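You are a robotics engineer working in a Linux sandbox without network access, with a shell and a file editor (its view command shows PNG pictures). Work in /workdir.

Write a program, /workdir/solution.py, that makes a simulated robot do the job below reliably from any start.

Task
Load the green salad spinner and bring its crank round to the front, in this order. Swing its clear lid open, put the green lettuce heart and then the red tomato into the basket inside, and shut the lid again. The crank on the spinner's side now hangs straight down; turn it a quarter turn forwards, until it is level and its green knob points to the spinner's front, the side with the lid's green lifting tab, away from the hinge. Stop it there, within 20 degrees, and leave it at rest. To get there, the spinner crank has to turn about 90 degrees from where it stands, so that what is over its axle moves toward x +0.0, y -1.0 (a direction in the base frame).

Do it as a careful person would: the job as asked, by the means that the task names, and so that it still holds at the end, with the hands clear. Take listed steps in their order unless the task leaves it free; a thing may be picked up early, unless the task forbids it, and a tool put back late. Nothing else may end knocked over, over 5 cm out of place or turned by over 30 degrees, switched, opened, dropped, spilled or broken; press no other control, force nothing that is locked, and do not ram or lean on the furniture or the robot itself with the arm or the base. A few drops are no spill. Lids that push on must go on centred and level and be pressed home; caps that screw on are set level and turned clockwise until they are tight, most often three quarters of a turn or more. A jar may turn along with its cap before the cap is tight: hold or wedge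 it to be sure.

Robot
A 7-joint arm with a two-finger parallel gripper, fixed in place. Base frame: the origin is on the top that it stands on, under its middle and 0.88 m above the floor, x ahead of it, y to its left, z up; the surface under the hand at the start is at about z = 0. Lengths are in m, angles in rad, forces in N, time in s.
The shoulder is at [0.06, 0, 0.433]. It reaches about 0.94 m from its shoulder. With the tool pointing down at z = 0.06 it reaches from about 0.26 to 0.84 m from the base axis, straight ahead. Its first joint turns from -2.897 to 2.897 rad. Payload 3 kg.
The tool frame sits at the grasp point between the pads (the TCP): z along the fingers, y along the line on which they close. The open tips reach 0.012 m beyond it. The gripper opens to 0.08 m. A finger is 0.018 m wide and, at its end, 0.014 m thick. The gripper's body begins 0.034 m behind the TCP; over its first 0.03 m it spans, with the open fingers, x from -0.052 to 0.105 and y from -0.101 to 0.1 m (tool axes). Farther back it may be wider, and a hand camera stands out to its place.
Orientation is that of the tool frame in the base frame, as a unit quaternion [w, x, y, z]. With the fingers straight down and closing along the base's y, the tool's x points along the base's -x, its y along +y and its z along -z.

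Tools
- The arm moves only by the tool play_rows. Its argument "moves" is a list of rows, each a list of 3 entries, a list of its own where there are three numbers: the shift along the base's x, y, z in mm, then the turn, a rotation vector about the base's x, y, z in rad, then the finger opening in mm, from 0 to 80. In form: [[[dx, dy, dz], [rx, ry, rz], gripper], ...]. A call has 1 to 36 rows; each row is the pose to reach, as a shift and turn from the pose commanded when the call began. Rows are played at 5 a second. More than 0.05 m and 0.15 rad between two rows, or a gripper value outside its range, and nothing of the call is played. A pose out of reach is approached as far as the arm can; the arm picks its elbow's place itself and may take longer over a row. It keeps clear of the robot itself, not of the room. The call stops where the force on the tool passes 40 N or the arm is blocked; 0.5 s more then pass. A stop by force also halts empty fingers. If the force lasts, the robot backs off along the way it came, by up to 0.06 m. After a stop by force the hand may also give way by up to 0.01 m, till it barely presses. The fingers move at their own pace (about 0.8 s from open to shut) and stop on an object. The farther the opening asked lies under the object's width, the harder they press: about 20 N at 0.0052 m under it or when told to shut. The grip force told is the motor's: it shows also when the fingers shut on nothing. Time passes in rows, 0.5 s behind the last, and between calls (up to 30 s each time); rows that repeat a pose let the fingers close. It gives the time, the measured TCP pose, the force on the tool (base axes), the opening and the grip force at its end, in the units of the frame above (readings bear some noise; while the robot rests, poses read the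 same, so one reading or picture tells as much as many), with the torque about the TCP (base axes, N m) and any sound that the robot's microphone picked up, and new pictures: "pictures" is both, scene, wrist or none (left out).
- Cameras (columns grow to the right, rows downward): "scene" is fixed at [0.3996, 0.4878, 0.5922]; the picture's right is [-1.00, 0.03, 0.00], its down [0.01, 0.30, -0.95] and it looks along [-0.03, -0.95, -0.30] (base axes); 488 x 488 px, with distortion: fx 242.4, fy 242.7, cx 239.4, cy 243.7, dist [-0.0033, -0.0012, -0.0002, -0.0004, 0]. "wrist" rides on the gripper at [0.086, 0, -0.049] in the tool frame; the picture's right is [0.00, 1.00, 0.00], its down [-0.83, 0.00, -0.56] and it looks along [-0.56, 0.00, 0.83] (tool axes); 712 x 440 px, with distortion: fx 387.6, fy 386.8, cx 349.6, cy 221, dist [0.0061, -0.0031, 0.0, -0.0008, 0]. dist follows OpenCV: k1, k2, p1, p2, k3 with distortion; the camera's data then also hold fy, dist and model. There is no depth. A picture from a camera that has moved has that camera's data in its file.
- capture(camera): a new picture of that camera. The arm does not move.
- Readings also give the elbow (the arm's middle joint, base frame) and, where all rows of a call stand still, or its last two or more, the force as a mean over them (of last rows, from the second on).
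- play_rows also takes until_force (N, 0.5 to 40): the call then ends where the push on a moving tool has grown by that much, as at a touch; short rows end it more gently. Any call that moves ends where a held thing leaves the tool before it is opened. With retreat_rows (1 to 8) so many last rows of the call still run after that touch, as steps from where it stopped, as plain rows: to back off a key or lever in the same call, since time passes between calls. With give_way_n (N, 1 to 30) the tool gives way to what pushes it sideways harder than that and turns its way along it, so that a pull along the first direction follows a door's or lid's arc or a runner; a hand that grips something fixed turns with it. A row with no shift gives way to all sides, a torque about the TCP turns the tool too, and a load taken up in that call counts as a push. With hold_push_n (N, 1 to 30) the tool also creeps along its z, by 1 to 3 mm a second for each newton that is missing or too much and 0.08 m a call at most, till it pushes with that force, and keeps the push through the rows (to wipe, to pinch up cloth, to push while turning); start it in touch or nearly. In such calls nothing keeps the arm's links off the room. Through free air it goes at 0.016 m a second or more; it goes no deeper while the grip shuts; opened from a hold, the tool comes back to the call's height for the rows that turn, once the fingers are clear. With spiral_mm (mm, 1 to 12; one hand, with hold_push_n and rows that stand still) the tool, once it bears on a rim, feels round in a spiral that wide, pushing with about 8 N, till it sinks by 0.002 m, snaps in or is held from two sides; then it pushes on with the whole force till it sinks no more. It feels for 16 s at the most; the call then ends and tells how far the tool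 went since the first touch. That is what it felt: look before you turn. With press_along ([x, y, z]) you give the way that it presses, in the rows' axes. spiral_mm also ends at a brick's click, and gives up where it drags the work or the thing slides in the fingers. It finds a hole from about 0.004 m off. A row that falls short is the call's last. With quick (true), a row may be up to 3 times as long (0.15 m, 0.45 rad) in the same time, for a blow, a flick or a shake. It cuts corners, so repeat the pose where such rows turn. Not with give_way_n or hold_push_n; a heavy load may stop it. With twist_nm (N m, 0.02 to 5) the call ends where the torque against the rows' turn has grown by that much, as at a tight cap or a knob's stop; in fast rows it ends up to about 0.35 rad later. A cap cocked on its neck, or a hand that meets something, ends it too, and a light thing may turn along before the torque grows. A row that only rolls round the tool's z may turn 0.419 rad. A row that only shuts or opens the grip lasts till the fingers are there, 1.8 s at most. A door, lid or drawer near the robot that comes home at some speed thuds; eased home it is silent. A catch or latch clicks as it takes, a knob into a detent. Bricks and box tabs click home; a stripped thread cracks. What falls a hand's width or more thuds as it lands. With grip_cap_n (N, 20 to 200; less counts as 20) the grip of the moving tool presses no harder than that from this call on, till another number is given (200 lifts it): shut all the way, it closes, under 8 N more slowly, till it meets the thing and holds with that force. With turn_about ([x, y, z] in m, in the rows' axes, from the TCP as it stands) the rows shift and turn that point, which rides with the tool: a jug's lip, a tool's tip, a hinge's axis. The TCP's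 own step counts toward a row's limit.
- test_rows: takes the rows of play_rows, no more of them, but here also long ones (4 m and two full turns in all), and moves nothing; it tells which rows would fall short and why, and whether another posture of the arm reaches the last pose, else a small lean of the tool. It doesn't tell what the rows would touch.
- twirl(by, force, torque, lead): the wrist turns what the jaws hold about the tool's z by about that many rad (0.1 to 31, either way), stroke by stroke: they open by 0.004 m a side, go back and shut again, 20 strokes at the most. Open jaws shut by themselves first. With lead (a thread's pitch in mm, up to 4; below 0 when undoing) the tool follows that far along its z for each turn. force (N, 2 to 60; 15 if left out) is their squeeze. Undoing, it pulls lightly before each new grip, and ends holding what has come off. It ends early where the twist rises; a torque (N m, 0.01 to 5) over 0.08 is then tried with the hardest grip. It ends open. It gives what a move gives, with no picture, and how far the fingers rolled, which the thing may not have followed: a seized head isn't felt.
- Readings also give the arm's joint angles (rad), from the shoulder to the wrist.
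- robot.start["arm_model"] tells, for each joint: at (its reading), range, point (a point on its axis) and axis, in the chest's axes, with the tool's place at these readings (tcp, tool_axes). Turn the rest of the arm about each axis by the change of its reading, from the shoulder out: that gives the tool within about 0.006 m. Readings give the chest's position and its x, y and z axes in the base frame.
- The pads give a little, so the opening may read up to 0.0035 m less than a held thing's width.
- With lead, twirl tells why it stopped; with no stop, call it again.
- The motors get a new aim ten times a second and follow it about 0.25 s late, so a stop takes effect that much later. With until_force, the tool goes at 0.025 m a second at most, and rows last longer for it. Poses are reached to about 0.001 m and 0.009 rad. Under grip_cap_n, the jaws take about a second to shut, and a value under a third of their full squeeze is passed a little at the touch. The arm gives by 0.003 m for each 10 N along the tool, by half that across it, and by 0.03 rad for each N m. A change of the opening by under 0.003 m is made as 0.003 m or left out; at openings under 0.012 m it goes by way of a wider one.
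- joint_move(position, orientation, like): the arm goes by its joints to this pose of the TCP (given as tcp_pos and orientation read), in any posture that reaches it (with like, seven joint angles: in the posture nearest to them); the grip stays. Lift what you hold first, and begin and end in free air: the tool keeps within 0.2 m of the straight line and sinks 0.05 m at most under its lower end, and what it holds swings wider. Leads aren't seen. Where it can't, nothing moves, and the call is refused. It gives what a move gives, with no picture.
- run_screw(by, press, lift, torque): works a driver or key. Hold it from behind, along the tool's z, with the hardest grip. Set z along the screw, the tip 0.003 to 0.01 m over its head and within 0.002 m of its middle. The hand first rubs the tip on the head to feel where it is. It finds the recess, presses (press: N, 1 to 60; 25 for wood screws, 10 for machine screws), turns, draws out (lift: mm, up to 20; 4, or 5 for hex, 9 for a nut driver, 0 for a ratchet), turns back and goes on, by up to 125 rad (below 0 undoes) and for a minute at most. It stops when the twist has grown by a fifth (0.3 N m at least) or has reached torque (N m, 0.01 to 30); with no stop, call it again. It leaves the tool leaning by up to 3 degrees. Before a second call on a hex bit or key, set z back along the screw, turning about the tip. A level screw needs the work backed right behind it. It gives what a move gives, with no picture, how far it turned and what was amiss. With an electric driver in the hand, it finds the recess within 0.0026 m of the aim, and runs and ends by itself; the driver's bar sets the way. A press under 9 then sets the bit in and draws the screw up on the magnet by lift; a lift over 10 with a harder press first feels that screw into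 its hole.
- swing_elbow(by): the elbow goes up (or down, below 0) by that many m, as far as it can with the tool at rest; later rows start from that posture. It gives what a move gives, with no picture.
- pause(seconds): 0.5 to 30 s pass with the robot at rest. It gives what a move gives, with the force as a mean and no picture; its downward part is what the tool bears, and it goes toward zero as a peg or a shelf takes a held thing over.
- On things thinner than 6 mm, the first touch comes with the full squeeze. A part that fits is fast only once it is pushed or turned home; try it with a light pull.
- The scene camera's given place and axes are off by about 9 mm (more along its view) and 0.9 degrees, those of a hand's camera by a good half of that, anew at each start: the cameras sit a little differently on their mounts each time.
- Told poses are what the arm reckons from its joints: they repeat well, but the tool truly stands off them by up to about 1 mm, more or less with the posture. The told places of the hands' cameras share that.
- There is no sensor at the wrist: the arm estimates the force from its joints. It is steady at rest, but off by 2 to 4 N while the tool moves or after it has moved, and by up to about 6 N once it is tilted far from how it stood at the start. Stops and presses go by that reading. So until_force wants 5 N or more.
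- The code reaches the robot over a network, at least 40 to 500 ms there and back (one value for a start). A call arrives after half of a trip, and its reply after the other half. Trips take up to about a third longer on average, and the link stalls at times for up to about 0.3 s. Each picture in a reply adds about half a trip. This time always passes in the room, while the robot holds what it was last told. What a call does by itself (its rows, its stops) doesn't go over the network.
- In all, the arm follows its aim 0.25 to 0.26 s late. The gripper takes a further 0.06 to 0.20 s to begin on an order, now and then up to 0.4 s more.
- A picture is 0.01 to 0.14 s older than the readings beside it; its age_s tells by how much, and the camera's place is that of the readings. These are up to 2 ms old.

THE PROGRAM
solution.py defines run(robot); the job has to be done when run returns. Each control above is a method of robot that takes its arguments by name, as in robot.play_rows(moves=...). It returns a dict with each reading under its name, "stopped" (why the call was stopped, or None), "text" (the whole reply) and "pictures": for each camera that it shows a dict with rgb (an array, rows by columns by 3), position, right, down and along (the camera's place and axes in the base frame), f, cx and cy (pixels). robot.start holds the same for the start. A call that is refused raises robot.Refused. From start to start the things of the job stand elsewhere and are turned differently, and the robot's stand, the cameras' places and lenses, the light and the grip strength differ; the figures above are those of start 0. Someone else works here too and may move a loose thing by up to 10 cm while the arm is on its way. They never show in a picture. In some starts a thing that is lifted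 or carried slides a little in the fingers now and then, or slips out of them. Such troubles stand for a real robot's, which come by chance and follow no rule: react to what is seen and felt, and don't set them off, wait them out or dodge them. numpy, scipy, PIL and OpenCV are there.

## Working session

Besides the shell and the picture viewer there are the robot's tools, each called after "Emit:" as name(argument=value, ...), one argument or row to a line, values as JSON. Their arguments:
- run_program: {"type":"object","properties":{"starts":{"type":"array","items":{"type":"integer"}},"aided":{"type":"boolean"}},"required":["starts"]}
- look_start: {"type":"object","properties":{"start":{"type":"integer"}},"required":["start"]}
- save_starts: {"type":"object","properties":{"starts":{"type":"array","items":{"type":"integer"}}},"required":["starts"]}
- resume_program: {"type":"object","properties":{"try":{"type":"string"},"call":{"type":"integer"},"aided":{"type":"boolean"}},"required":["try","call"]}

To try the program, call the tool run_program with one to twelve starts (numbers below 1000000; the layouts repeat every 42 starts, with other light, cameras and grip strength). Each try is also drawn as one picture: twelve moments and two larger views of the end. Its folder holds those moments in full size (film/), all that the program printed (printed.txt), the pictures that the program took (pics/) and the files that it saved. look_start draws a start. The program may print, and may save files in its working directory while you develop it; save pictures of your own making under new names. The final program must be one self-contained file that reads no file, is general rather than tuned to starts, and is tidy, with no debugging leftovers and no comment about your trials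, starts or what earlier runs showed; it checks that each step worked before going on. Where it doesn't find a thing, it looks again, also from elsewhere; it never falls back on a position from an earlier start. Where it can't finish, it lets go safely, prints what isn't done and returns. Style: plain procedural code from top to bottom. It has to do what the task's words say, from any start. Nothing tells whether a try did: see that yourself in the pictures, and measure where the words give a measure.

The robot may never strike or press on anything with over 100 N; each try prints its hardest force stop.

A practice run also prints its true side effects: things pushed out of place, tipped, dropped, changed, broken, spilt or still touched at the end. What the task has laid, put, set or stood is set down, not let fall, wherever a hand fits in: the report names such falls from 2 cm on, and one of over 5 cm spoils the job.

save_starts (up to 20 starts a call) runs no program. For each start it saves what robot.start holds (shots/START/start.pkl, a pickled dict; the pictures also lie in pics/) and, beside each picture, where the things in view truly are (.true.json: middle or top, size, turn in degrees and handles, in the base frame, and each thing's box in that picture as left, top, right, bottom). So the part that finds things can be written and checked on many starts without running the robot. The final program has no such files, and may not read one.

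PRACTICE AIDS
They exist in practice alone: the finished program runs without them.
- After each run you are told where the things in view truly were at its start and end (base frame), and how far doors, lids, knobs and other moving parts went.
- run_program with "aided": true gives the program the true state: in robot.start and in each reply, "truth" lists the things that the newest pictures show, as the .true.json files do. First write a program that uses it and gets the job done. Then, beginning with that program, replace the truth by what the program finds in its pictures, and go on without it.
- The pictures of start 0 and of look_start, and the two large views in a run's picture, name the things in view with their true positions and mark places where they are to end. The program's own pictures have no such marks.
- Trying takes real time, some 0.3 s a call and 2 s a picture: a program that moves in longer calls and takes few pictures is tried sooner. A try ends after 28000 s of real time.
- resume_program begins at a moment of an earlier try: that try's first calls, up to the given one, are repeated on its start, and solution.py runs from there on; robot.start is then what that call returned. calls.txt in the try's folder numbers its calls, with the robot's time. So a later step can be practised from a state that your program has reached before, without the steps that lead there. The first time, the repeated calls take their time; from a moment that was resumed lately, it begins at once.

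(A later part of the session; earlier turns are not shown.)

```bash
cd /workdir && grep -E '^>>|STOP|REFUSED' runs/019_start0/log.txt | grep -v plan_route | cut -c1-190
```

```text
>> spot_spinner True est [0.295, -0.4675, -0.02] lid 0.0 crank 0.0 ERR 15.0 12.5 yaw -1.1 lid 0.0 crank 0.0 cpu 0.3
>> best_option cost 0.23 q [-0.654, -0.306, 0.013, 2.485, -0.535, 1.298, 0.275] cpu 0.1
>> fit_spinner [[47, 19, 23, 21]] [-0.1, -0.3, -5.1, -5.3, -1.2, 3.9] cpu 0.1
>> measure True est [0.2785, -0.4782, -0.0049] lid 0.0 crank -1.2 ERR -1.5 1.8 yaw -0.3 lid 0.0 crank -1.2 cpu 0.1
>> survey dict est [0.2785, -0.4782, -0.0049] lid 0.0 crank -1.2 ERR -1.5 1.8 yaw -0.3 lid 0.0 crank -1.2 cpu 1.8
>> best_option cost 0.35 q [-1.474, -0.275, -0.073, 2.707, 1.337, 0.725, 1.054] cpu 0.1
>> best_option cost 0.10 q [-1.17, 0.163, 0.033, 2.286, 0.226, 1.102, 0.337] cpu 0.0
>> fit_spinner [[47, 19, 23, 21], [48, 22, 34, 27], [48, 0, 8, 22]] [-2.2, -1.6, -4.7, -9.8, 3.7, 0.2] cpu 0.2
>> measure True est [0.2792, -0.4789, -0.0006] lid 0.0 crank -0.1 ERR -0.8 1.1 yaw -0.0 lid 0.0 crank -0.1 cpu 0.2
>> find_spinner True est [0.2792, -0.4789, -0.0006] lid 0.0 crank -0.1 ERR -0.8 1.1 yaw -0.0 lid 0.0 crank -0.1 cpu 2.6
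>> best_option cost 0.05 q [-0.954, 0.05, 0.085, 2.788, -2.156, 0.584, -0.364] cpu 1.9
>> fit_spinner [[48, 0, 5, 19]] [-2.2, -1.6, -4.7, -9.8, 3.7, 0.2] cpu 0.1
>> measure True est [0.279, -0.4798, -0.0009] lid -0.0 crank 0.5 ERR -1.0 0.2 yaw -0.0 lid -0.0 crank 0.5 cpu 0.1
>> work_handle [0.28, -0.385, 0.306] est [0.279, -0.4798, -0.0009] lid -0.0 crank 0.5 ERR -1.0 0.2 yaw -0.0 lid -32.6 crank 0.5 cpu 0.0
>> fit_spinner [[43, 1, 4, 17]] [-2.2, -1.6, -4.7, -9.8, 3.7, 0.2] cpu 0.1
>> measure True est [0.2792, -0.4798, 0.0036] lid 32.3 crank 1.6 ERR -0.8 0.2 yaw 0.2 lid -0.3 crank 1.6 cpu 0.1
>> best_option cost 0.01 q [-2.075, -0.852, 1.318, 2.729, -2.358, 0.123, 0.232] cpu 1.2
>> fit_spinner [[44, 16, 11, 19]] [-2.2, -1.6, -4.7, -9.8, 3.7, 0.2] cpu 0.1
>> measure True est [0.2793, -0.4793, 0.0043] lid 32.6 crank 0.2 ERR -0.7 0.7 yaw 0.2 lid 0.0 crank 0.2 cpu 0.1
>> work_handle [0.279, -0.494, 0.401] est [0.2793, -0.4793, 0.0043] lid 32.6 crank 0.2 ERR 0.3 0.7 yaw 0.2 lid -32.1 crank 0.2 cpu 0.0
>> fit_spinner [[34, 0, 10, 0]] [-2.2, -1.6, -4.7, -9.8, 3.7, 0.2] cpu 0.1
>> measure True est [0.2786, -0.4792, 0.0034] lid 64.6 crank 0.2 ERR -0.4 0.8 yaw 0.2 lid -0.1 crank 0.2 cpu 0.1
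>> best_option cost 0.03 q [-1.024, -0.222, 0.08, 2.714, -2.363, 0.968, -0.426] cpu 0.4
>> fit_spinner [[42, 26, 0, 0]] [-2.2, -1.6, -4.7, -9.8, 3.7, 0.2] cpu 0.1
>> measure True est [0.2786, -0.4806, 0.0063] lid 64.4 crank 0.2 ERR -0.4 -0.6 yaw 0.4 lid -0.3 crank 0.2 cpu 0.1
>> work_handle [0.28, -0.638, 0.424] est [0.2786, -0.4806, 0.0063] lid 64.4 crank 0.2 ERR -0.4 -0.6 yaw 0.4 lid -32.8 crank 0.2 cpu 0.0
>> fit_spinner [[47, 0, 0, 0]] [-2.2, -1.6, -4.7, -9.8, 3.7, 0.2] cpu 0.1
>> measure True est [0.2784, -0.481, 0.0048] lid 96.6 crank 0.2 ERR -0.6 -1.0 yaw 0.3 lid -0.6 crank 0.2 cpu 0.1
>> open_lid True est [0.2784, -0.481, 0.0048] lid 96.6 crank 0.2 ERR -0.6 -1.0 yaw 0.3 lid -0.6 crank 0.2 cpu 6.3
>> best_option cost 0.47 q [-0.765, -0.206, 0.007, 2.755, -0.139, 1.179, -0.141] cpu 0.2
>> look_for ([0.18, -0.179, 0.024],0.226,dict) lettuce heart est None hd 0 true [0.183, -0.18, 0.024] yaw -175.0 tilt 8 cpu 0.0
>> find_item True lettuce heart est [0.18, -0.179, 0.024] hd 13 true [0.183, -0.18, 0.024] yaw -175.0 tilt 8 cpu 0.2
>> best_option cost 0.00 q [-0.665, -0.041, 0.165, 2.864, -0.544, 0.952, -0.264] cpu 0.8
>> look_for ([0.181, -0.179, 0.024],0.222,dict) lettuce heart est [0.18, -0.179, 0.024] hd 13 true [0.183, -0.18, 0.024] yaw -175.0 tilt 8 cpu 0.0
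>> look_for ([0.182, -0.179, 0.024],0.231,dict) lettuce heart est [0.18, -0.179, 0.024] hd 13 true [0.183, -0.18, 0.024] yaw -175.0 tilt 8 cpu 0.0
>> look_for ([0.182, -0.18, 0.024],0.192,dict) lettuce heart est [0.18, -0.179, 0.024] hd 13 true [0.183, -0.18, 0.024] yaw -175.0 tilt 8 cpu 0.0
>> pick True lettuce heart est [0.18, -0.179, 0.024] hd 13 true [0.236, -0.167, 0.219] yaw -175.0 tilt 8 cpu 1.0
>> best_option cost 0.00 q [-1.306, 0.238, 0.18, 2.39, 0.268, 0.187, 1.045] cpu 0.3
>> put_in None est [0.2784, -0.481, 0.0048] lid 96.6 crank 0.2 ERR -0.6 -1.0 yaw 0.3 lid -0.6 crank 0.3 cpu 1.2
>> best_option cost 0.19 q [-1.283, -0.102, -0.001, 2.573, 0.972, 0.656, 0.757] cpu 0.1
>> in_basket True lettuce heart est [0.18, -0.179, 0.024] hd 13 true [0.284, -0.532, 0.065] yaw 20.0 tilt 8 cpu 0.1
>> load_lettuce True est [0.2784, -0.481, 0.0048] lid 96.6 crank 0.2 ERR -0.6 -1.0 yaw 0.3 lid -0.6 crank 0.3 cpu 2.6
>> best_option cost 0.18 q [-0.028, 0.036, 0.013, 2.514, 2.115, 0.008, 1.016] cpu 0.1
>> look_for ([0.545, -0.092, 0.025],-1.546,dict) tomato est None hd 0 true [0.544, -0.093, 0.024] yaw 118.0 tilt 6 cpu 0.0
>> find_item True tomato est [0.545, -0.092, 0.025] hd -89 true [0.544, -0.093, 0.024] yaw 118.0 tilt 6 cpu 0.1
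>> best_option cost 0.70 q [0.069, 0.495, 0.017, 2.028, -0.625, 1.151, -0.544] cpu 0.4
>> look_for ([0.545, -0.093, 0.025],-1.509,dict) tomato est [0.545, -0.092, 0.025] hd -89 true [0.544, -0.093, 0.024] yaw 118.0 tilt 6 cpu 0.0
>> look_for ([0.545, -0.094, 0.025],-1.456,dict) tomato est [0.545, -0.092, 0.025] hd -89 true [0.544, -0.093, 0.024] yaw 118.0 tilt 6 cpu 0.0
>> look_for ([0.545, -0.093, 0.025],-1.486,dict) tomato est [0.545, -0.092, 0.025] hd -89 true [0.544, -0.093, 0.024] yaw 118.0 tilt 6 cpu 0.0
>> pick True tomato est [0.545, -0.092, 0.025] hd -89 true [0.57, -0.045, 0.215] yaw 117.0 tilt 6 cpu 0.6
>> best_option cost 0.00 q [-1.046, 0.263, -0.076, 2.155, -0.076, 1.064, -1.777] cpu 0.4
>> put_in None est [0.2784, -0.481, 0.0048] lid 96.6 crank 0.2 ERR -0.6 -1.0 yaw 0.3 lid -0.6 crank 0.4 cpu 1.3
>> best_option cost 0.28 q [-0.834, 0.108, 0.03, 2.3, -0.789, 1.073, -0.457] cpu 0.1
>> in_basket True tomato est [0.545, -0.092, 0.025] hd -89 true [0.277, -0.418, 0.074] yaw 92.0 tilt 12 cpu 0.1
>> load_tomato True est [0.2784, -0.481, 0.0048] lid 96.6 crank 0.2 ERR -0.6 -1.0 yaw 0.3 lid -0.6 crank 0.4 cpu 2.1
>> best_option cost 0.03 q [-1.064, 0.074, -0.073, 2.29, -2.524, 0.796, -0.415] cpu 0.3
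>> fit_spinner [[48, 0, 0, 0]] [-2.2, -1.6, -4.7, -9.8, 3.7, 0.2] cpu 0.1
>> measure True est [0.2783, -0.4814, 0.0041] lid 96.5 crank 0.2 ERR -0.7 -1.4 yaw 0.2 lid -0.7 crank 0.4 cpu 0.1
>> work_handle [0.279, -0.494, 0.402] est [0.2783, -0.4814, 0.0041] lid 96.5 crank 0.2 ERR -0.7 -1.4 yaw 0.2 lid 31.8 crank 0.4 cpu 0.0
>> fit_spinner [[41, 26, 0, 0]] [-2.2, -1.6, -4.7, -9.8, 3.7, 0.2] cpu 0.1
>> measure True est [0.2783, -0.4813, 0.0053] lid 64.4 crank 0.2 ERR -0.7 -1.3 yaw 0.3 lid -0.3 crank 0.4 cpu 0.1
>> best_option cost 0.09 q [-2.315, -0.573, 1.107, 2.416, -2.268, -0.038, -0.299] cpu 1.4
>> fit_spinner [[29, 0, 21, 0]] [-2.2, -1.6, -4.7, -9.8, 3.7, 0.2] cpu 0.1
>> measure True est [0.2782, -0.4795, 0.0001] lid 64.6 crank 0.2 ERR -0.8 0.5 yaw 0.0 lid -0.1 crank 0.4 cpu 0.1
>> work_handle [0.278, -0.384, 0.306] est [0.2782, -0.4795, 0.0001] lid 64.6 crank 0.2 ERR 0.2 0.5 yaw 0.0 lid 32.4 crank 0.4 cpu 0.0
>> fit_spinner [[40, 17, 11, 17]] [-2.2, -1.6, -4.7, -9.8, 3.7, 0.2] cpu 0.1
>> measure True est [0.2778, -0.4791, 0.0029] lid 32.2 crank 0.0 ERR -0.2 0.9 yaw 0.2 lid 0.0 crank 0.2 cpu 0.1
>> best_option cost 0.05 q [-1.017, -0.359, -0.018, 2.818, -1.646, 0.374, -1.099] cpu 1.5
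>> fit_spinner [[44, 2, 4, 16]] [-2.2, -1.6, -4.7, -9.8, 3.7, 0.2] cpu 0.1
>> measure True est [0.2779, -0.4797, 0.0028] lid 32.1 crank 1.1 ERR -0.1 0.3 yaw 0.2 lid -0.1 crank 1.3 cpu 0.1
#133 play_ t 254.1 p [0.2773, -0.3438, 0.1669] q [-0.94, 0.21, 0.02, 2.68, -2.3, 0.61, -0.26] F [0.6, -0.8, 1.6] gap 0.0601 20.4 rows 32 STOP stopped in row 32: the force on the tool changed
>> work_handle [0.277, -0.344, 0.167] est [0.2779, -0.4797, 0.0028] lid 32.1 crank 1.1 ERR -0.1 0.3 yaw 0.2 lid 32.1 crank 1.2 cpu 0.0
>> fit_spinner [[48, 0, 5, 19]] [-2.2, -1.6, -4.7, -9.8, 3.7, 0.2] cpu 0.1
>> measure True est [0.2774, -0.4796, 0.0034] lid -0.1 crank 0.7 ERR -0.6 0.4 yaw 0.2 lid -0.1 crank 0.8 cpu 0.1
>> shut_lid True est [0.2774, -0.4796, 0.0034] lid -0.1 crank 0.7 ERR -0.6 0.4 yaw 0.2 lid -0.1 crank 0.8 cpu 6.2
>> best_option cost 0.27 q [-1.473, -0.024, -0.009, 2.682, -1.687, 0.431, -0.727] cpu 0.1
>> best_option cost 0.33 q [-1.48, -0.055, 0.008, 2.746, -0.906, 0.471, 0.383] cpu 0.0
>> fit_spinner [[0, 0, 23, 36], [0, 0, 25, 41]] [-2.2, -1.6, -4.7, -9.8, 3.7, 0.2] cpu 0.2
>> measure True est [0.2781, -0.4787, 0.0008] lid -0.1 crank -0.8 ERR 0.1 1.3 yaw 0.0 lid -0.1 crank -0.7 cpu 0.2
>> measure_crank True est [0.2781, -0.4787, 0.0008] lid -0.1 crank -0.8 ERR 0.1 1.3 yaw 0.0 lid -0.1 crank -0.7 cpu 1.1
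>> best_option cost 0.00 q [-0.278, 0.269, -1.202, 2.544, 1.443, 0.401, -2.799] cpu 1.7
>> work_handle [0.062, -0.45, 0.049] est [0.2781, -0.4787, 0.0008] lid -0.1 crank -0.8 ERR 0.1 0.3 yaw 0.0 lid -0.1 crank -47.3 cpu 0.0
>> best_option cost 0.19 q [-1.255, 0.184, -0.061, 2.342, -0.691, 0.941, -0.575] cpu 0.0
>> best_option cost 0.14 q [-1.479, -0.058, 0.011, 2.749, -0.904, 0.472, 0.387] cpu 0.0
>> fit_spinner [[0, 0, 23, 42], [0, 0, 22, 42]] [-2.2, -1.6, -4.7, -9.8, 3.7, 0.2] cpu 0.2
>> measure True est [0.2774, -0.4772, 0.001] lid -0.1 crank 47.1 ERR -0.6 1.8 yaw 0.1 lid -0.1 crank 0.6 cpu 0.2
>> measure_crank True est [0.2774, -0.4772, 0.001] lid -0.1 crank 47.1 ERR -0.6 1.8 yaw 0.1 lid -0.1 crank 0.6 cpu 0.4
>> best_option cost 0.17 q [0.129, 0.859, -1.533, 2.69, 1.977, 0.826, -2.965] cpu 1.6
>> work_handle [0.062, -0.435, 0.078] est [0.2774, -0.4772, 0.001] lid -0.1 crank 47.1 ERR 0.2 1.8 yaw 0.6 lid -0.1 crank -42.0 cpu 0.0
>> best_option cost 0.18 q [-1.255, 0.18, -0.062, 2.347, -0.692, 0.939, -0.574] cpu 0.0
>> best_option cost 0.14 q [-1.484, -0.061, 0.014, 2.754, -0.906, 0.471, 0.387] cpu 0.0
>> fit_spinner [[0, 0, 23, 41], [0, 0, 23, 36]] [-2.2, -1.6, -4.7, -9.8, 3.7, 0.2] cpu 0.2
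>> measure True est [0.2774, -0.4764, -0.0076] lid -0.1 crank 89.3 ERR 0.2 2.6 yaw 0.1 lid -0.1 crank 0.2 cpu 0.2
>> measure_crank True est [0.2774, -0.4764, -0.0076] lid -0.1 crank 89.3 ERR 0.2 2.6 yaw 0.1 lid -0.1 crank 0.2 cpu 1.2
>> turn_crank True est [0.2774, -0.4764, -0.0076] lid -0.1 crank 89.3 ERR 0.2 2.6 yaw 0.1 lid -0.1 crank 0.2 cpu 6.9
```

View /workdir/runs/019_start0/film.png

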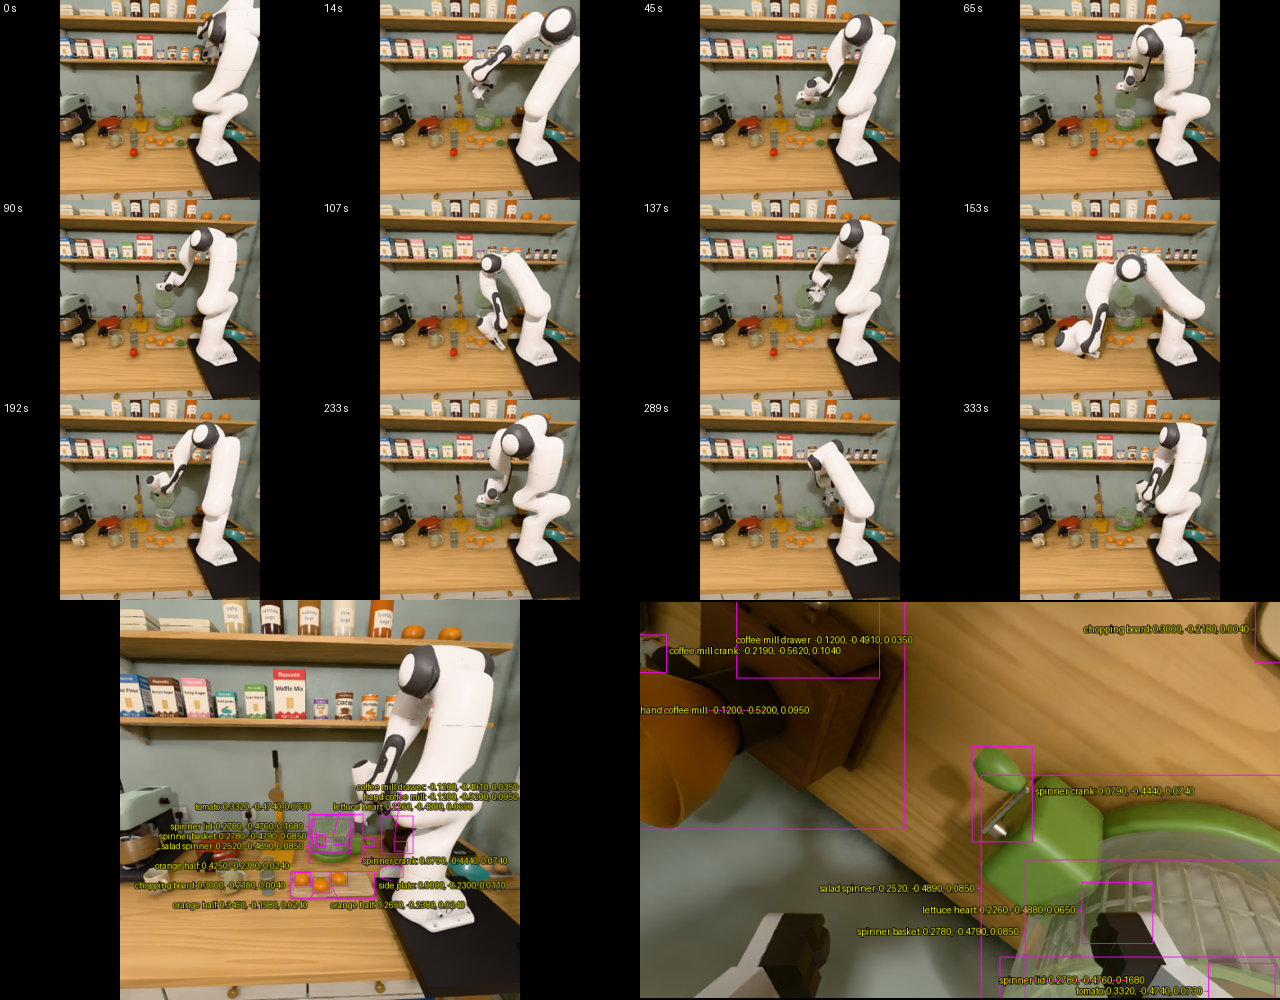

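Emit:
run_program(
  starts=[1,9,10,17,19,27,39],
  aided=true,
)

```text
start 1: the program ran to its end; ended at 339 s after 178 calls; force stops 0; side effects: none; picture: runs/020_start1/film.png
truly, at the start (base frame, m): spinner lid middle [0.23, -0.477, 0.168], turned to -0.0 degrees (shut 0.0, open 100.0); lettuce heart middle [0.133, -0.18, 0.024], turned -175.0 degrees; tomato middle [0.49, -0.001, 0.024], turned 164.0 degrees; spinner crank middle [0.03, -0.48, 0.042], turned to 90.0 degrees (shut 0.0, open 360.0); sprinkles jar middle [-0.247, -0.516, 0.73], turned -180.0 degrees; nutmeg jar middle [-0.332, -0.517, 0.73], turned -177.0 degrees; pumpkin can middle [0.059, -0.533, 0.735], turned -176.0 degrees; cloves jar middle [-0.417, -0.518, 0.73], turned 175.0 degrees; cocoa can middle [0.18, -0.535, 0.74], turned -179.0 degrees
truly, at the end (base frame, m): spinner lid middle [0.231, -0.477, 0.168], turned to -0.0 degrees (shut 0.0, open 100.0); lettuce heart middle [0.186, -0.496, 0.065], turned -53.0 degrees; tomato middle [0.261, -0.444, 0.073], turned -45.0 degrees; spinner crank middle [0.032, -0.445, 0.074], turned to 178.7 degrees (shut 0.0, open 360.0); spinner basket middle [0.231, -0.479, 0.085], turned to 893.5 degrees (shut 0.0, open 360.0); salad spinner middle [0.205, -0.489, 0.085], turned 179.0 degrees; hand coffee mill middle [-0.17, -0.52, 0.095], turned 180.0 degrees; coffee mill drawer middle [-0.17, -0.491, 0.035], slid to 0.0 (shut 0.0, open 0.085); orange half middle [0.215, -0.238, 0.024], turned 180.0 degrees; chopping board middle [0.25, -0.218, 0.004], turned 180.0 degrees; bean cup middle [-0.21, -0.25, 0.03], turned 180.0 degrees; coffee mill crank middle [-0.269, -0.562, 0.104], turned to 0.7 degrees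 (shut 0.0, open 360.0); orange half middle [0.295, -0.198, 0.024], turned 180.0 degrees; orange half middle [0.375, -0.238, 0.024], turned 180.0 degrees
truly, parts that move: spinner lid turns from 0 (shut) to 100 (open) degrees: -0 at the start, -0 to 96.9 on the way, -0 at the end; spinner crank turns from 0 (shut) to 360 (open) degrees: 90 at the start, 89.3 to 178.7 on the way, 178.7 at the end; coffee mill drawer slides from 0 (shut) to 85 (open) mm: 0 at the start, 0 to 0 on the way, 0 at the end; citrus press lever turns from -75 (shut) to 6 (open) degrees: -74.9 at the start, -74.9 to -74.9 on the way, -74.9 at the end; spinner basket turns from 0 (shut) to 360 (open) degrees: 450 at the start, 446.4 to 893.6 on the way, 893.5 at the end; baking bench third drawer slides from 0 (shut) to 360 (open) mm: 0 at the start, 0 to 0 on the way, 0 at the end; baking bench second drawer slides from 0 (shut) to 360 (open) mm: 0 at the start, 0 to 0 on the way, 0 at the end; waffle iron dial turns from 0 (shut) to 60 (open) degrees: 0 at the start, 0 to 0 on the way, 0 at the end
Done: lettuce heart and tomato in, lid shut, crank 90 degrees from hanging.
calls [178, 35] cpu 32

start 9: the program ran to its end; ended at 325 s after 167 calls; force stops 0; side effects: none; picture: runs/020_start9/film.png
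truly, at the start (base frame, m): spinner lid middle [0.33, -0.477, 0.168], turned to -0.0 degrees (shut 0.0, open 100.0); lettuce heart middle [0.233, -0.18, 0.024], turned -175.0 degrees; spinner basket inside top [0.33, -0.48, 0.049], turned 90.0 degrees; tomato middle [0.468, -0.015, 0.024], turned 62.0 degrees; spinner crank middle [0.13, -0.48, 0.042], turned to 90.0 degrees (shut 0.0, open 360.0); pumpkin can middle [0.159, -0.534, 0.735], turned -176.0 degrees; cocoa can middle [0.28, -0.535, 0.74], turned -179.0 degrees; pumpkin can middle [0.043, -0.535, 0.735], turned -175.0 degrees; baking powder can middle [0.389, -0.529, 0.725], turned 177.0 degrees; vanilla bottle middle [-0.063, -0.516, 0.735], turned 175.0 degrees; sprinkles jar middle [-0.147, -0.516, 0.73], turned -180.0 degrees; waffle mix box middle [0.53, -0.52, 0.78], turned 179.0 degrees
truly, at the end (base frame, m): spinner lid middle [0.327, -0.475, 0.168], turned to -0.0 degrees (shut 0.0, open 100.0); lettuce heart middle [0.279, -0.488, 0.065], turned -53.0 degrees; spinner basket inside top [0.327, -0.478, 0.049], turned 7.0 degrees; tomato middle [0.365, -0.448, 0.073], turned -170.0 degrees; spinner crank middle [0.128, -0.443, 0.074], turned to 178.5 degrees (shut 0.0, open 360.0); spinner basket middle [0.327, -0.478, 0.085], turned to 892.6 degrees (shut 0.0, open 360.0); salad spinner middle [0.301, -0.487, 0.085], turned 179.0 degrees; side plate middle [0.05, -0.23, 0.011], turned 180.0 degrees; hand coffee mill middle [-0.07, -0.52, 0.095], turned 180.0 degrees; coffee mill drawer middle [-0.07, -0.491, 0.035], slid to 0.0 (shut 0.0, open 0.085); orange half middle [0.315, -0.238, 0.024], turned 180.0 degrees; chopping board middle [0.35, -0.218, 0.004], turned 180.0 degrees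; coffee mill crank middle [-0.169, -0.562, 0.104], turned to 0.7 degrees (shut 0.0, open 360.0); orange half middle [0.395, -0.198, 0.024], turned 180.0 degrees; orange half middle [0.475, -0.238, 0.024], turned 180.0 degrees
truly, parts that move: spinner lid turns from 0 (shut) to 100 (open) degrees: -0 at the start, -0 to 96.6 on the way, -0 at the end; spinner crank turns from 0 (shut) to 360 (open) degrees: 90 at the start, 89.6 to 178.5 on the way, 178.5 at the end; citrus press lever turns from -75 (shut) to 6 (open) degrees: -74.9 at the start, -74.9 to -74.9 on the way, -74.9 at the end; spinner basket turns from 0 (shut) to 360 (open) degrees: 450 at the start, 448.1 to 892.6 on the way, 892.6 at the end; coffee mill drawer slides from 0 (shut) to 85 (open) mm: 0 at the start, 0 to 0 on the way, 0 at the end; baking bench third drawer slides from 0 (shut) to 360 (open) mm: 0 at the start, 0 to 0 on the way, 0 at the end; baking bench second drawer slides from 0 (shut) to 360 (open) mm: 0 at the start, 0 to 0 on the way, 0 at the end; coffee mill crank turns from 0 (shut) to 360 (open) degrees: 0.7 at the start, 0.7 to 0.7 on the way, 0.7 at the end
Done: lettuce heart and tomato in, lid shut, crank 91 degrees from hanging.
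calls [167, 34] cpu 20

start 10: the program ran to its end; ended at 358 s after 185 calls; force stops 0; side effects: none; picture: runs/020_start10/film.png
truly, at the start (base frame, m): spinner lid middle [0.477, -0.12, 0.168], turned to -0.0 degrees (shut 0.0, open 100.0); lettuce heart middle [0.18, -0.217, 0.024], turned -85.0 degrees; spinner basket inside top [0.48, -0.12, 0.049], turned 180.0 degrees; tomato middle [0.074, -0.227, 0.024], turned -52.0 degrees; spinner crank middle [0.48, -0.319, 0.042], turned to 90.0 degrees (shut 0.0, open 360.0); baking powder can middle [0.529, -0.061, 0.725], turned -93.0 degrees; cocoa can middle [0.535, -0.17, 0.74], turned -89.0 degrees; pumpkin can middle [0.533, -0.29, 0.735], turned -86.0 degrees; waffle mix box middle [0.52, 0.08, 0.78], turned -91.0 degrees; pumpkin can middle [0.535, -0.407, 0.735], turned -85.0 degrees; citrus press lever middle [0.508, 0.16, 0.367], turned to -74.9 degrees (shut -75.0, open 6.0)
truly, at the end (base frame, m): spinner lid middle [0.476, -0.123, 0.168], turned to -0.0 degrees (shut 0.0, open 100.0); lettuce heart middle [0.433, -0.15, 0.065], turned -78.0 degrees; spinner basket inside top [0.479, -0.123, 0.049], turned 97.0 degrees; tomato middle [0.525, -0.145, 0.073], turned -45.0 degrees; spinner crank middle [0.445, -0.322, 0.074], turned to 178.5 degrees (shut 0.0, open 360.0); spinner basket middle [0.479, -0.123, 0.085], turned to 892.5 degrees (shut 0.0, open 360.0); salad spinner middle [0.489, -0.149, 0.085], turned -90.0 degrees; hand coffee mill middle [0.52, -0.52, 0.095], turned -90.0 degrees; coffee mill drawer middle [0.491, -0.52, 0.035], slid to 0.0 (shut 0.0, open 0.085); side plate middle [0.23, -0.4, 0.011], turned -90.0 degrees; orange half middle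 [0.238, -0.135, 0.024], turned -90.0 degrees; bean cup middle [0.25, -0.56, 0.03], turned -90.0 degrees; coffee mill crank middle [0.562, -0.619, 0.104], turned to 0.7 degrees (shut 0.0, open 360.0); chopping board middle [0.218, -0.1, 0.004], turned -90.0 degrees; orange half middle [0.198, -0.055, 0.024], turned -90.0 degrees
truly, parts that move: spinner lid turns from 0 (shut) to 100 (open) degrees: -0 at the start, -0 to 97.3 on the way, -0 at the end; spinner crank turns from 0 (shut) to 360 (open) degrees: 90 at the start, 90 to 178.5 on the way, 178.5 at the end; citrus press lever turns from -75 (shut) to 6 (open) degrees: -74.9 at the start, -74.9 to -74.9 on the way, -74.9 at the end; spinner basket turns from 0 (shut) to 360 (open) degrees: 450 at the start, 450 to 892.5 on the way, 892.5 at the end; coffee mill drawer slides from 0 (shut) to 85 (open) mm: 0 at the start, 0 to 0 on the way, 0 at the end; coffee mill crank turns from 0 (shut) to 360 (open) degrees: 0.7 at the start, 0.7 to 0.7 on the way, 0.7 at the end
Done: lettuce heart and tomato in, lid shut, crank 89 degrees from hanging.
calls [185, 34] cpu 46

start 17: the program ran to its end; ended at 138 s after 83 calls; force stops 0; side effects: none; picture: runs/020_start17/film.png
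truly, at the start (base frame, m): spinner lid middle [0.477, 0.28, 0.168], turned to -0.0 degrees (shut 0.0, open 100.0); lettuce heart middle [0.18, 0.183, 0.024], turned -85.0 degrees; spinner basket inside top [0.48, 0.28, 0.049], turned 180.0 degrees; tomato middle [0.008, 0.529, 0.024], turned -49.0 degrees; spinner crank middle [0.48, 0.081, 0.042], turned to 90.0 degrees (shut 0.0, open 360.0); baking powder can middle [0.529, 0.339, 0.725], turned -93.0 degrees; cocoa can middle [0.535, 0.23, 0.74], turned -89.0 degrees; pumpkin can middle [0.533, 0.11, 0.735], turned -86.0 degrees; waffle mix box middle [0.52, 0.48, 0.78], turned -91.0 degrees; pumpkin can middle [0.535, -0.007, 0.735], turned -85.0 degrees; corn starch box middle [0.521, 0.633, 0.75], turned -93.0 degrees; citrus press lever middle [0.508, 0.56, 0.367], turned to -74.9 degrees (shut -75.0, open 6.0); vanilla bottle middle [0.516, -0.113, 0.735], turned -95.0 degrees
truly, at the end (base frame, m): spinner lid middle [0.624, 0.279, 0.292], turned to 97.2 degrees (shut 0.0, open 100.0); lettuce heart middle [0.18, 0.183, 0.024], turned -85.0 degrees; spinner basket inside top [0.48, 0.279, 0.049], turned 180.0 degrees; tomato middle [0.008, 0.529, 0.024], turned -49.0 degrees; spinner crank middle [0.48, 0.08, 0.042], turned to 90.0 degrees (shut 0.0, open 360.0); orange half middle [0.238, 0.265, 0.024], turned -90.0 degrees; orange half middle [0.198, 0.345, 0.024], turned -90.0 degrees; chopping board middle [0.218, 0.3, 0.004], turned -90.0 degrees; orange half middle [0.238, 0.425, 0.024], turned -90.0 degrees; side plate middle [0.23, 0.0, 0.011], turned -90.0 degrees; spinner basket middle [0.48, 0.279, 0.085], turned to 450.2 degrees (shut 0.0, open 360.0); salad spinner middle [0.49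, 0.253, 0.085], turned -90.0 degrees; juice glass middle [0.185, 0.56, 0.043], turned -90.0 degrees; juice glass middle [0.28, 0.58, 0.043], turned -90.0 degrees
truly, parts that move: spinner lid turns from 0 (shut) to 100 (open) degrees: -0 at the start, -0 to 97.2 on the way, 97.2 at the end; spinner crank turns from 0 (shut) to 360 (open) degrees: 90 at the start, 90 to 90 on the way, 90 at the end; citrus press lever turns from -75 (shut) to 6 (open) degrees: -74.9 at the start, -74.9 to -74.9 on the way, -74.9 at the end; spinner basket turns from 0 (shut) to 360 (open) degrees: 450 at the start, 450 to 450.2 on the way, 450.2 at the end; coffee mill drawer slides from 0 (shut) to 85 (open) mm: 0 at the start, 0 to 0 on the way, 0 at the end
Not done: put the lettuce heart in, put the tomato in, shut the lid, turn the crank to the front
calls [83, 27] cpu 16

start 19: the program ran to its end; ended at 52 s after 34 calls; force stops 0; side effects: none; picture: runs/020_start19/film.png
truly, at the start (base frame, m): spinner lid middle [0.477, -0.12, 0.168], turned to -0.0 degrees (shut 0.0, open 100.0); lettuce heart middle [0.18, -0.217, 0.024], turned -85.0 degrees; spinner basket inside top [0.48, -0.12, 0.049], turned 180.0 degrees; tomato middle [-0.005, -0.182, 0.024], turned -132.0 degrees; spinner crank middle [0.48, -0.319, 0.042], turned to 90.0 degrees (shut 0.0, open 360.0); cocoa can middle [0.535, -0.17, 0.74], turned -89.0 degrees; pumpkin can middle [0.533, -0.29, 0.735], turned -86.0 degrees; waffle mix box middle [0.52, 0.08, 0.78], turned -91.0 degrees; pumpkin can middle [0.535, -0.407, 0.735], turned -85.0 degrees; vanilla bottle middle [0.516, -0.513, 0.735], turned -95.0 degrees; citrus press lever middle [0.508, 0.16, 0.367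], turned to -74.9 degrees (shut -75.0, open 6.0); corn starch box middle [0.521, 0.233, 0.75], turned -93.0 degrees
truly, at the end (base frame, m): spinner lid middle [0.477, -0.12, 0.168], turned to -0.0 degrees (shut 0.0, open 100.0); lettuce heart middle [0.18, -0.217, 0.024], turned -85.0 degrees; spinner basket inside top [0.48, -0.12, 0.049], turned 180.0 degrees; tomato middle [-0.005, -0.182, 0.024], turned -132.0 degrees; spinner crank middle [0.48, -0.319, 0.042], turned to 90.0 degrees (shut 0.0, open 360.0); spinner basket middle [0.48, -0.12, 0.085], turned to 450.0 degrees (shut 0.0, open 360.0); salad spinner middle [0.49, -0.146, 0.085], turned -90.0 degrees; orange half middle [0.238, -0.135, 0.024], turned -90.0 degrees; citrus press lever middle [0.508, 0.16, 0.367], turned to -74.9 degrees (shut -75.0, open 6.0); chopping board middle [0.218, -0.1, 0.004], turned -90.0 degrees; orange half middle [0.198, -0.055, 0.024], turned -90.0 degrees; orange half middle [0.238, 0.025, 0.024], turned -90.0 degrees; lever citrus press middle [0.475, 0.16, 0.118], turned -90.0 degrees; juice glass middle [0.28, 0.18, 0.043], turned -90.0 degrees; side plate middle [0.23, -0.4, 0.011], turned -90.0 degrees; juice glass middle [0.185, 0.16, 0.043], turned -90.0 degrees
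truly, parts that move: spinner lid turns from 0 (shut) to 100 (open) degrees: -0 at the start, -0 to -0 on the way, -0 at the end; spinner crank turns from 0 (shut) to 360 (open) degrees: 90 at the start, 90 to 90 on the way, 90 at the end; citrus press lever turns from -75 (shut) to 6 (open) degrees: -74.9 at the start, -74.9 to -74.9 on the way, -74.9 at the end; spinner basket turns from 0 (shut) to 360 (open) degrees: 450 at the start, 450 to 450 on the way, 450 at the end; coffee mill drawer slides from 0 (shut) to 85 (open) mm: 0 at the start, 0 to 0 on the way, 0 at the end
Not done: find the spinner, open the lid, put the lettuce heart in, put the tomato in, shut the lid, turn the crank to the front
calls [34, 10] cpu 7

start 27: the program ran to its end; ended at 396 s after 182 calls; force stops 0; side effects: none; picture: runs/020_start27/film.png
truly, at the start (base frame, m): spinner lid middle [0.535, -0.14, 0.168], turned to -0.0 degrees (shut 0.0, open 100.0); lettuce heart middle [0.256, 0.002, 0.024], turned -130.0 degrees; spinner basket inside top [0.537, -0.141, 0.049], turned 135.0 degrees; tomato middle [0.184, 0.166, 0.024], turned -40.0 degrees; spinner crank middle [0.396, -0.282, 0.042], turned to 90.0 degrees (shut 0.0, open 360.0); baking powder can middle [0.614, -0.134, 0.725], turned -138.0 degrees; cocoa can middle [0.541, -0.216, 0.74], turned -134.0 degrees; waffle mix box middle [0.708, -0.028, 0.78], turned -136.0 degrees; citrus press lever middle [0.755, 0.037, 0.367], turned to -74.9 degrees (shut -75.0, open 6.0); pumpkin can middle [0.373, -0.383, 0.735], turned -130.0 degrees
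truly, at the end (base frame, m): spinner lid middle [0.536, -0.141, 0.168], turned to -0.0 degrees (shut 0.0, open 100.0); lettuce heart middle [0.528, -0.195, 0.065], turned 5.0 degrees; spinner basket inside top [0.538, -0.143, 0.049], turned 53.0 degrees; tomato middle [0.553, -0.09, 0.073], turned -33.0 degrees; spinner crank middle [0.373, -0.26, 0.074], turned to 178.4 degrees (shut 0.0, open 360.0); spinner basket middle [0.538, -0.143, 0.085], turned to 892.0 degrees (shut 0.0, open 360.0); salad spinner middle [0.527, -0.169, 0.085], turned -135.0 degrees; side plate middle [0.163, -0.163, 0.011], turned -135.0 degrees; coffee mill drawer middle [0.262, -0.432, 0.035], slid to 0.0 (shut 0.0, open 0.085); hand coffee mill middle [0.283, -0.453, 0.095], turned -135.0 degrees; orange half middle [0.356, 0.019, 0.024], turned -135.0 degrees; chopping board middle [0.366, 0.058, 0.004], turned -135.0 degrees; bean cup middle [0.064, -0.29, 0.03], turned -135.0 degrees; orange half middle [0.384, 0.104, 0.024], turned -135.0 degrees; coffee mill crank middle [0.243, -0.552, 0.104], turned to 0.7 degrees (shut 0.0, open 360.0); orange half middle [0.469, 0.132, 0.024], turned -135.0 degrees
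truly, parts that move: spinner lid turns from 0 (shut) to 100 (open) degrees: -0 at the start, -0 to 97.3 on the way, -0 at the end; spinner crank turns from 0 (shut) to 360 (open) degrees: 90 at the start, 89.9 to 178.4 on the way, 178.4 at the end; citrus press lever turns from -75 (shut) to 6 (open) degrees: -74.9 at the start, -74.9 to -74.9 on the way, -74.9 at the end; spinner basket turns from 0 (shut) to 360 (open) degrees: 450 at the start, 449.5 to 892 on the way, 892 at the end; coffee mill drawer slides from 0 (shut) to 85 (open) mm: 0 at the start, 0 to 0 on the way, 0 at the end; waffle iron dial turns from 0 (shut) to 60 (open) degrees: 0 at the start, 0 to 0 on the way, 0 at the end; waffle iron lid turns from 0 (shut) to 98 (open) degrees: -0 at the start, -0 to -0 on the way, -0 at the end; coffee mill crank turns from 0 (shut) to 360 (open) degrees: 0.7 at the start, 0.7 to 0.7 on the way, 0.7 at the end
Done: lettuce heart and tomato in, lid shut, crank 91 degrees from hanging.
calls [182, 35] cpu 28

start 39: the program ran to its end; ended at 602 s after 277 calls; force stops 0; side effects: none; picture: runs/020_start39/film.png
truly, at the start (base frame, m): spinner lid middle [0.5, -0.175, 0.168], turned to -0.0 degrees (shut 0.0, open 100.0); lettuce heart middle [0.221, -0.033, 0.024], turned -130.0 degrees; spinner basket inside top [0.502, -0.177, 0.049], turned 135.0 degrees; tomato middle [0.263, 0.252, 0.024], turned 152.0 degrees; spinner crank middle [0.361, -0.318, 0.042], turned to 90.0 degrees (shut 0.0, open 360.0); waffle mix box middle [0.672, -0.064, 0.78], turned -136.0 degrees; baking powder can middle [0.578, -0.17, 0.725], turned -138.0 degrees; corn starch box middle [0.781, 0.044, 0.75], turned -138.0 degrees;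 cocoa can middle [0.506, -0.251, 0.74], turned -134.0 degrees
truly, at the end (base frame, m): spinner lid middle [0.56, -0.229, 0.282], turned to 65.0 degrees (shut 0.0, open 100.0); lettuce heart middle [0.559, -0.191, 0.065], turned 84.0 degrees; spinner basket inside top [0.507, -0.178, 0.049], turned 136.0 degrees; tomato middle [0.46, -0.178, 0.073], turned -91.0 degrees; spinner crank middle [0.368, -0.32, 0.042], turned to 89.8 degrees (shut 0.0, open 360.0); cocoa can middle [0.506, -0.251, 0.74], turned -134.0 degrees; waffle mix box middle [0.672, -0.064, 0.78], turned -136.0 degrees; citrus press lever middle [0.72, 0.001, 0.367], turned to -74.9 degrees (shut -75.0, open 6.0); pumpkin can middle [0.419, -0.335, 0.735], turned -131.0 degrees; corn starch box middle [0.781, 0.044, 0.75], turned -138.0 degrees
truly, parts that move: spinner lid turns from 0 (shut) to 100 (open) degrees: -0 at the start, -0 to 97.4 on the way, 65 at the end; spinner crank turns from 0 (shut) to 360 (open) degrees: 90 at the start, 89.8 to 90 on the way, 89.8 at the end; citrus press lever turns from -75 (shut) to 6 (open) degrees: -74.9 at the start, -74.9 to -74.9 on the way, -74.9 at the end; spinner basket turns from 0 (shut) to 360 (open) degrees: 450 at the start, 448.9 to 450 on the way, 449.2 at the end; coffee mill drawer slides from 0 (shut) to 85 (open) mm: 0 at the start, 0 to 0 on the way, 0 at the end; coffee mill crank turns from 0 (shut) to 360 (open) degrees: 0.7 at the start, 0.7 to 0.7 on the way, 0.7 at the end; baking bench third drawer slides from 0 (shut) to 360 (open) mm: 0 at the start, 0 to 0 on the way, 0 at the end; baking bench second drawer slides from 0 (shut) to 360 (open) mm: 0 at the start, 0 to 0 on the way, 0 at the end
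Not done: shut the lid, turn the crank to the front
calls [277, 57] cpu 153
```

```bash
cd /workdir; echo == 17; grep -E '^>>|STOP|REFUSED' runs/020_start17/log.txt | grep -v plan_route | cut -c1-170 | sed -n '26,45p'; echo == 19;  grep -E '^>>|STOP|REFUSED|capture' runs/020_start19/log.txt | cut -c1-170
```

```text
== 17
>> work_handle [0.639, 0.279, 0.423] est [0.4816, 0.2777, 1.5789] lid 64.8 crank 0.4 ERR 1.6 -1.3 yaw 0.5 lid -32.4 crank 0.4 cpu 0.0
>> fit_spinner [[47, 0, 0, 0]] [-7.2, -2.1, -6.0, 12.1, -1.9, -1.2] cpu 0.1
>> measure True est [0.4819, 0.2773, 1.5723] lid 96.7 crank 0.4 ERR 1.9 -1.7 yaw 0.1 lid -0.5 crank 0.4 cpu 0.1
>> open_lid True est [0.4819, 0.2773, 1.5723] lid 96.7 crank 0.4 ERR 1.9 -1.7 yaw 0.1 lid -0.5 crank 0.4 cpu 7.3
>> best_option cost 0.20 q [0.87, -0.134, -0.022, 2.739, -1.04, 0.698, -0.893] cpu 0.1
>> look_for None lettuce heart est None hd 0 true [0.18, 0.183, 0.024] yaw -85.0 tilt 8 cpu 0.0
>> best_option cost 0.27 q [1.272, -0.19, 0.019, 2.737, -0.166, 1.178, -0.17] cpu 0.1
>> look_for ([0.18, 0.181, 0.024],-1.352,dict) lettuce heart est None hd 0 true [0.18, 0.183, 0.024] yaw -85.0 tilt 8 cpu 0.0
>> find_item True lettuce heart est [0.18, 0.181, 0.024] hd -77 true [0.18, 0.183, 0.024] yaw -85.0 tilt 8 cpu 0.4
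>> best_option none of 200 cpu 0.6
>> pick False lettuce heart est [0.18, 0.181, 0.024] hd -77 true [0.18, 0.183, 0.024] yaw -85.0 tilt 8 cpu 0.7
>> best_option cost 0.17 q [1.247, -0.26, -0.032, 2.783, -0.219, 1.196, -0.21] cpu 0.1
>> look_for ([0.18, 0.181, 0.024],-1.371,dict) lettuce heart est [0.18, 0.181, 0.024] hd -77 true [0.18, 0.183, 0.024] yaw -85.0 tilt 8 cpu 0.0
>> find_item True lettuce heart est [0.18, 0.181, 0.024] hd -79 true [0.18, 0.183, 0.024] yaw -85.0 tilt 8 cpu 0.1
>> best_option none of 200 cpu 0.7
>> pick False lettuce heart est [0.18, 0.181, 0.024] hd -79 true [0.18, 0.183, 0.024] yaw -85.0 tilt 8 cpu 0.7
>> best_option cost 0.17 q [1.246, -0.26, -0.032, 2.783, -0.219, 1.196, -0.21] cpu 0.1
>> look_for ([0.18, 0.181, 0.024],-1.365,dict) lettuce heart est [0.18, 0.181, 0.024] hd -79 true [0.18, 0.183, 0.024] yaw -85.0 tilt 8 cpu 0.0
>> find_item True lettuce heart est [0.18, 0.181, 0.024] hd -78 true [0.18, 0.183, 0.024] yaw -85.0 tilt 8 cpu 0.1
>> best_option none of 200 cpu 0.6
== 19
#2 capture scene shot 1
>> spot_spinner True est [0.4875, -0.1125, 1.5308] lid 0.0 crank 0.0 ERR 7.5 7.5 yaw -2.3 lid 0.0 crank 0.0 cpu 0.3
>> best_option cost 0.26 q [0.258, -1.275, -1.094, 2.752, -0.484, 1.27, 0.706] cpu 0.1
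>> plan_route 1 cpu 0.0
#6 capture wrist shot 2
>> fit_spinner [[48, 19, 10, 16]] [1.1, 1.0, -2.9, -2.5, 0.0, -1.3] cpu 0.1
>> measure True est [0.4871, -0.1288, 1.5673] lid -0.0 crank -0.5 ERR 7.1 -8.8 yaw -0.2 lid -0.0 crank -0.5 cpu 0.1
>> survey dict est [0.4871, -0.1288, 1.5673] lid -0.0 crank -0.5 ERR 7.1 -8.8 yaw -0.2 lid -0.0 crank -0.5 cpu 0.4
>> best_option cost 0.28 q [-0.715, -0.305, -0.035, 2.7, 1.13, 0.767, 1.436] cpu 0.1
>> plan_route 2 cpu 0.8
#10 capture wrist shot 3
>> best_option cost 0.10 q [-0.288, -0.032, -0.02, 2.542, -0.154, 1.065, -0.208] cpu 0.0
>> plan_route 1 cpu 0.0
#13 capture wrist shot 4
>> fit_spinner [[30, 19, 9, 12], [0, 11, 1, 0], [43, 0, 0, 4]] [0.1, 2.2, 2.0, 2.7, 13.5, 20.3] cpu 0.5
>> measure False est [0.4871, -0.1288, 1.5673] lid -0.0 crank -0.5 ERR 7.1 -8.8 yaw -0.2 lid -0.0 crank -0.5 cpu 0.5
>> best_option cost 0.04 q [0.015, -0.81, -0.642, 2.71, -0.262, 1.194, -0.036] cpu 0.1
>> plan_route 2 cpu 0.8
#16 capture wrist shot 5
>> fit_spinner [[48, 18, 24, 22]] [0.7, 1.9, 0.2, -0.3, -0.2, 0.1] cpu 0.1
>> measure True est [0.4928, -0.1236, 1.5656] lid -0.0 crank -0.3 ERR 12.8 -3.6 yaw -0.3 lid -0.0 crank -0.3 cpu 0.1
>> survey dict est [0.4928, -0.1236, 1.5656] lid -0.0 crank -0.3 ERR 12.8 -3.6 yaw -0.3 lid -0.0 crank -0.3 cpu 1.1
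>> best_option cost 0.28 q [-0.695, -0.303, -0.031, 2.7, 1.144, 0.752, 1.443] cpu 0.1
>> plan_route 2 cpu 0.7
#19 capture wrist shot 6
>> best_option cost 0.10 q [-0.269, -0.022, -0.023, 2.529, -0.147, 1.069, -0.198] cpu 0.0
>> plan_route 1 cpu 0.0
#22 capture wrist shot 7
>> fit_spinner [[34, 18, 18, 22], [1, 11, 7, 0], [48, 0, 8, 22]] [0.8, 3.8, -3.3, 5.2, 2.0, 19.9] cpu 0.4
>> measure False est [0.4928, -0.1236, 1.5656] lid -0.0 crank -0.3 ERR 12.8 -3.6 yaw -0.3 lid -0.0 crank -0.3 cpu 0.4
>> best_option cost 0.00 q [0.376, -1.037, -0.773, 2.736, -0.68, 1.332, 0.078] cpu 0.1
>> plan_route 2 cpu 0.8
#26 capture wrist shot 8
>> fit_spinner [[48, 18, 23, 21]] [-0.3, 3.7, 0.0, 2.4, 0.5, 1.8] cpu 0.1
>> measure True est [0.4946, -0.1197, 1.5648] lid -0.0 crank 0.1 ERR 14.6 0.3 yaw -0.3 lid -0.0 crank 0.1 cpu 0.1
>> survey dict est [0.4946, -0.1197, 1.5648] lid -0.0 crank 0.1 ERR 14.6 0.3 yaw -0.3 lid -0.0 crank 0.1 cpu 1.1
>> best_option cost 0.28 q [-0.684, -0.308, -0.029, 2.704, 1.15, 0.744, 1.447] cpu 0.1
>> plan_route 1 cpu 0.0
#30 capture wrist shot 9
>> best_option cost 0.10 q [-0.257, -0.02, -0.024, 2.527, -0.142, 1.071, -0.191] cpu 0.0
>> plan_route 1 cpu 0.0
#33 capture wrist shot 10
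>> fit_spinner [[48, 18, 23, 21], [1, 11, 7, 0], [48, 0, 8, 21]] [0.9, 3.7, -2.3, 6.5, -0.6, 3.2] cpu 0.3
>> measure False est [0.4946, -0.1197, 1.5648] lid -0.0 crank 0.1 ERR 14.6 0.3 yaw -0.3 lid -0.0 crank 0.1 cpu 0.3
>> find_spinner False est [0.4946, -0.1197, 1.5648] lid -0.0 crank 0.1 ERR 14.6 0.3 yaw -0.3 lid -0.0 crank 0.1 cpu 6.1
```

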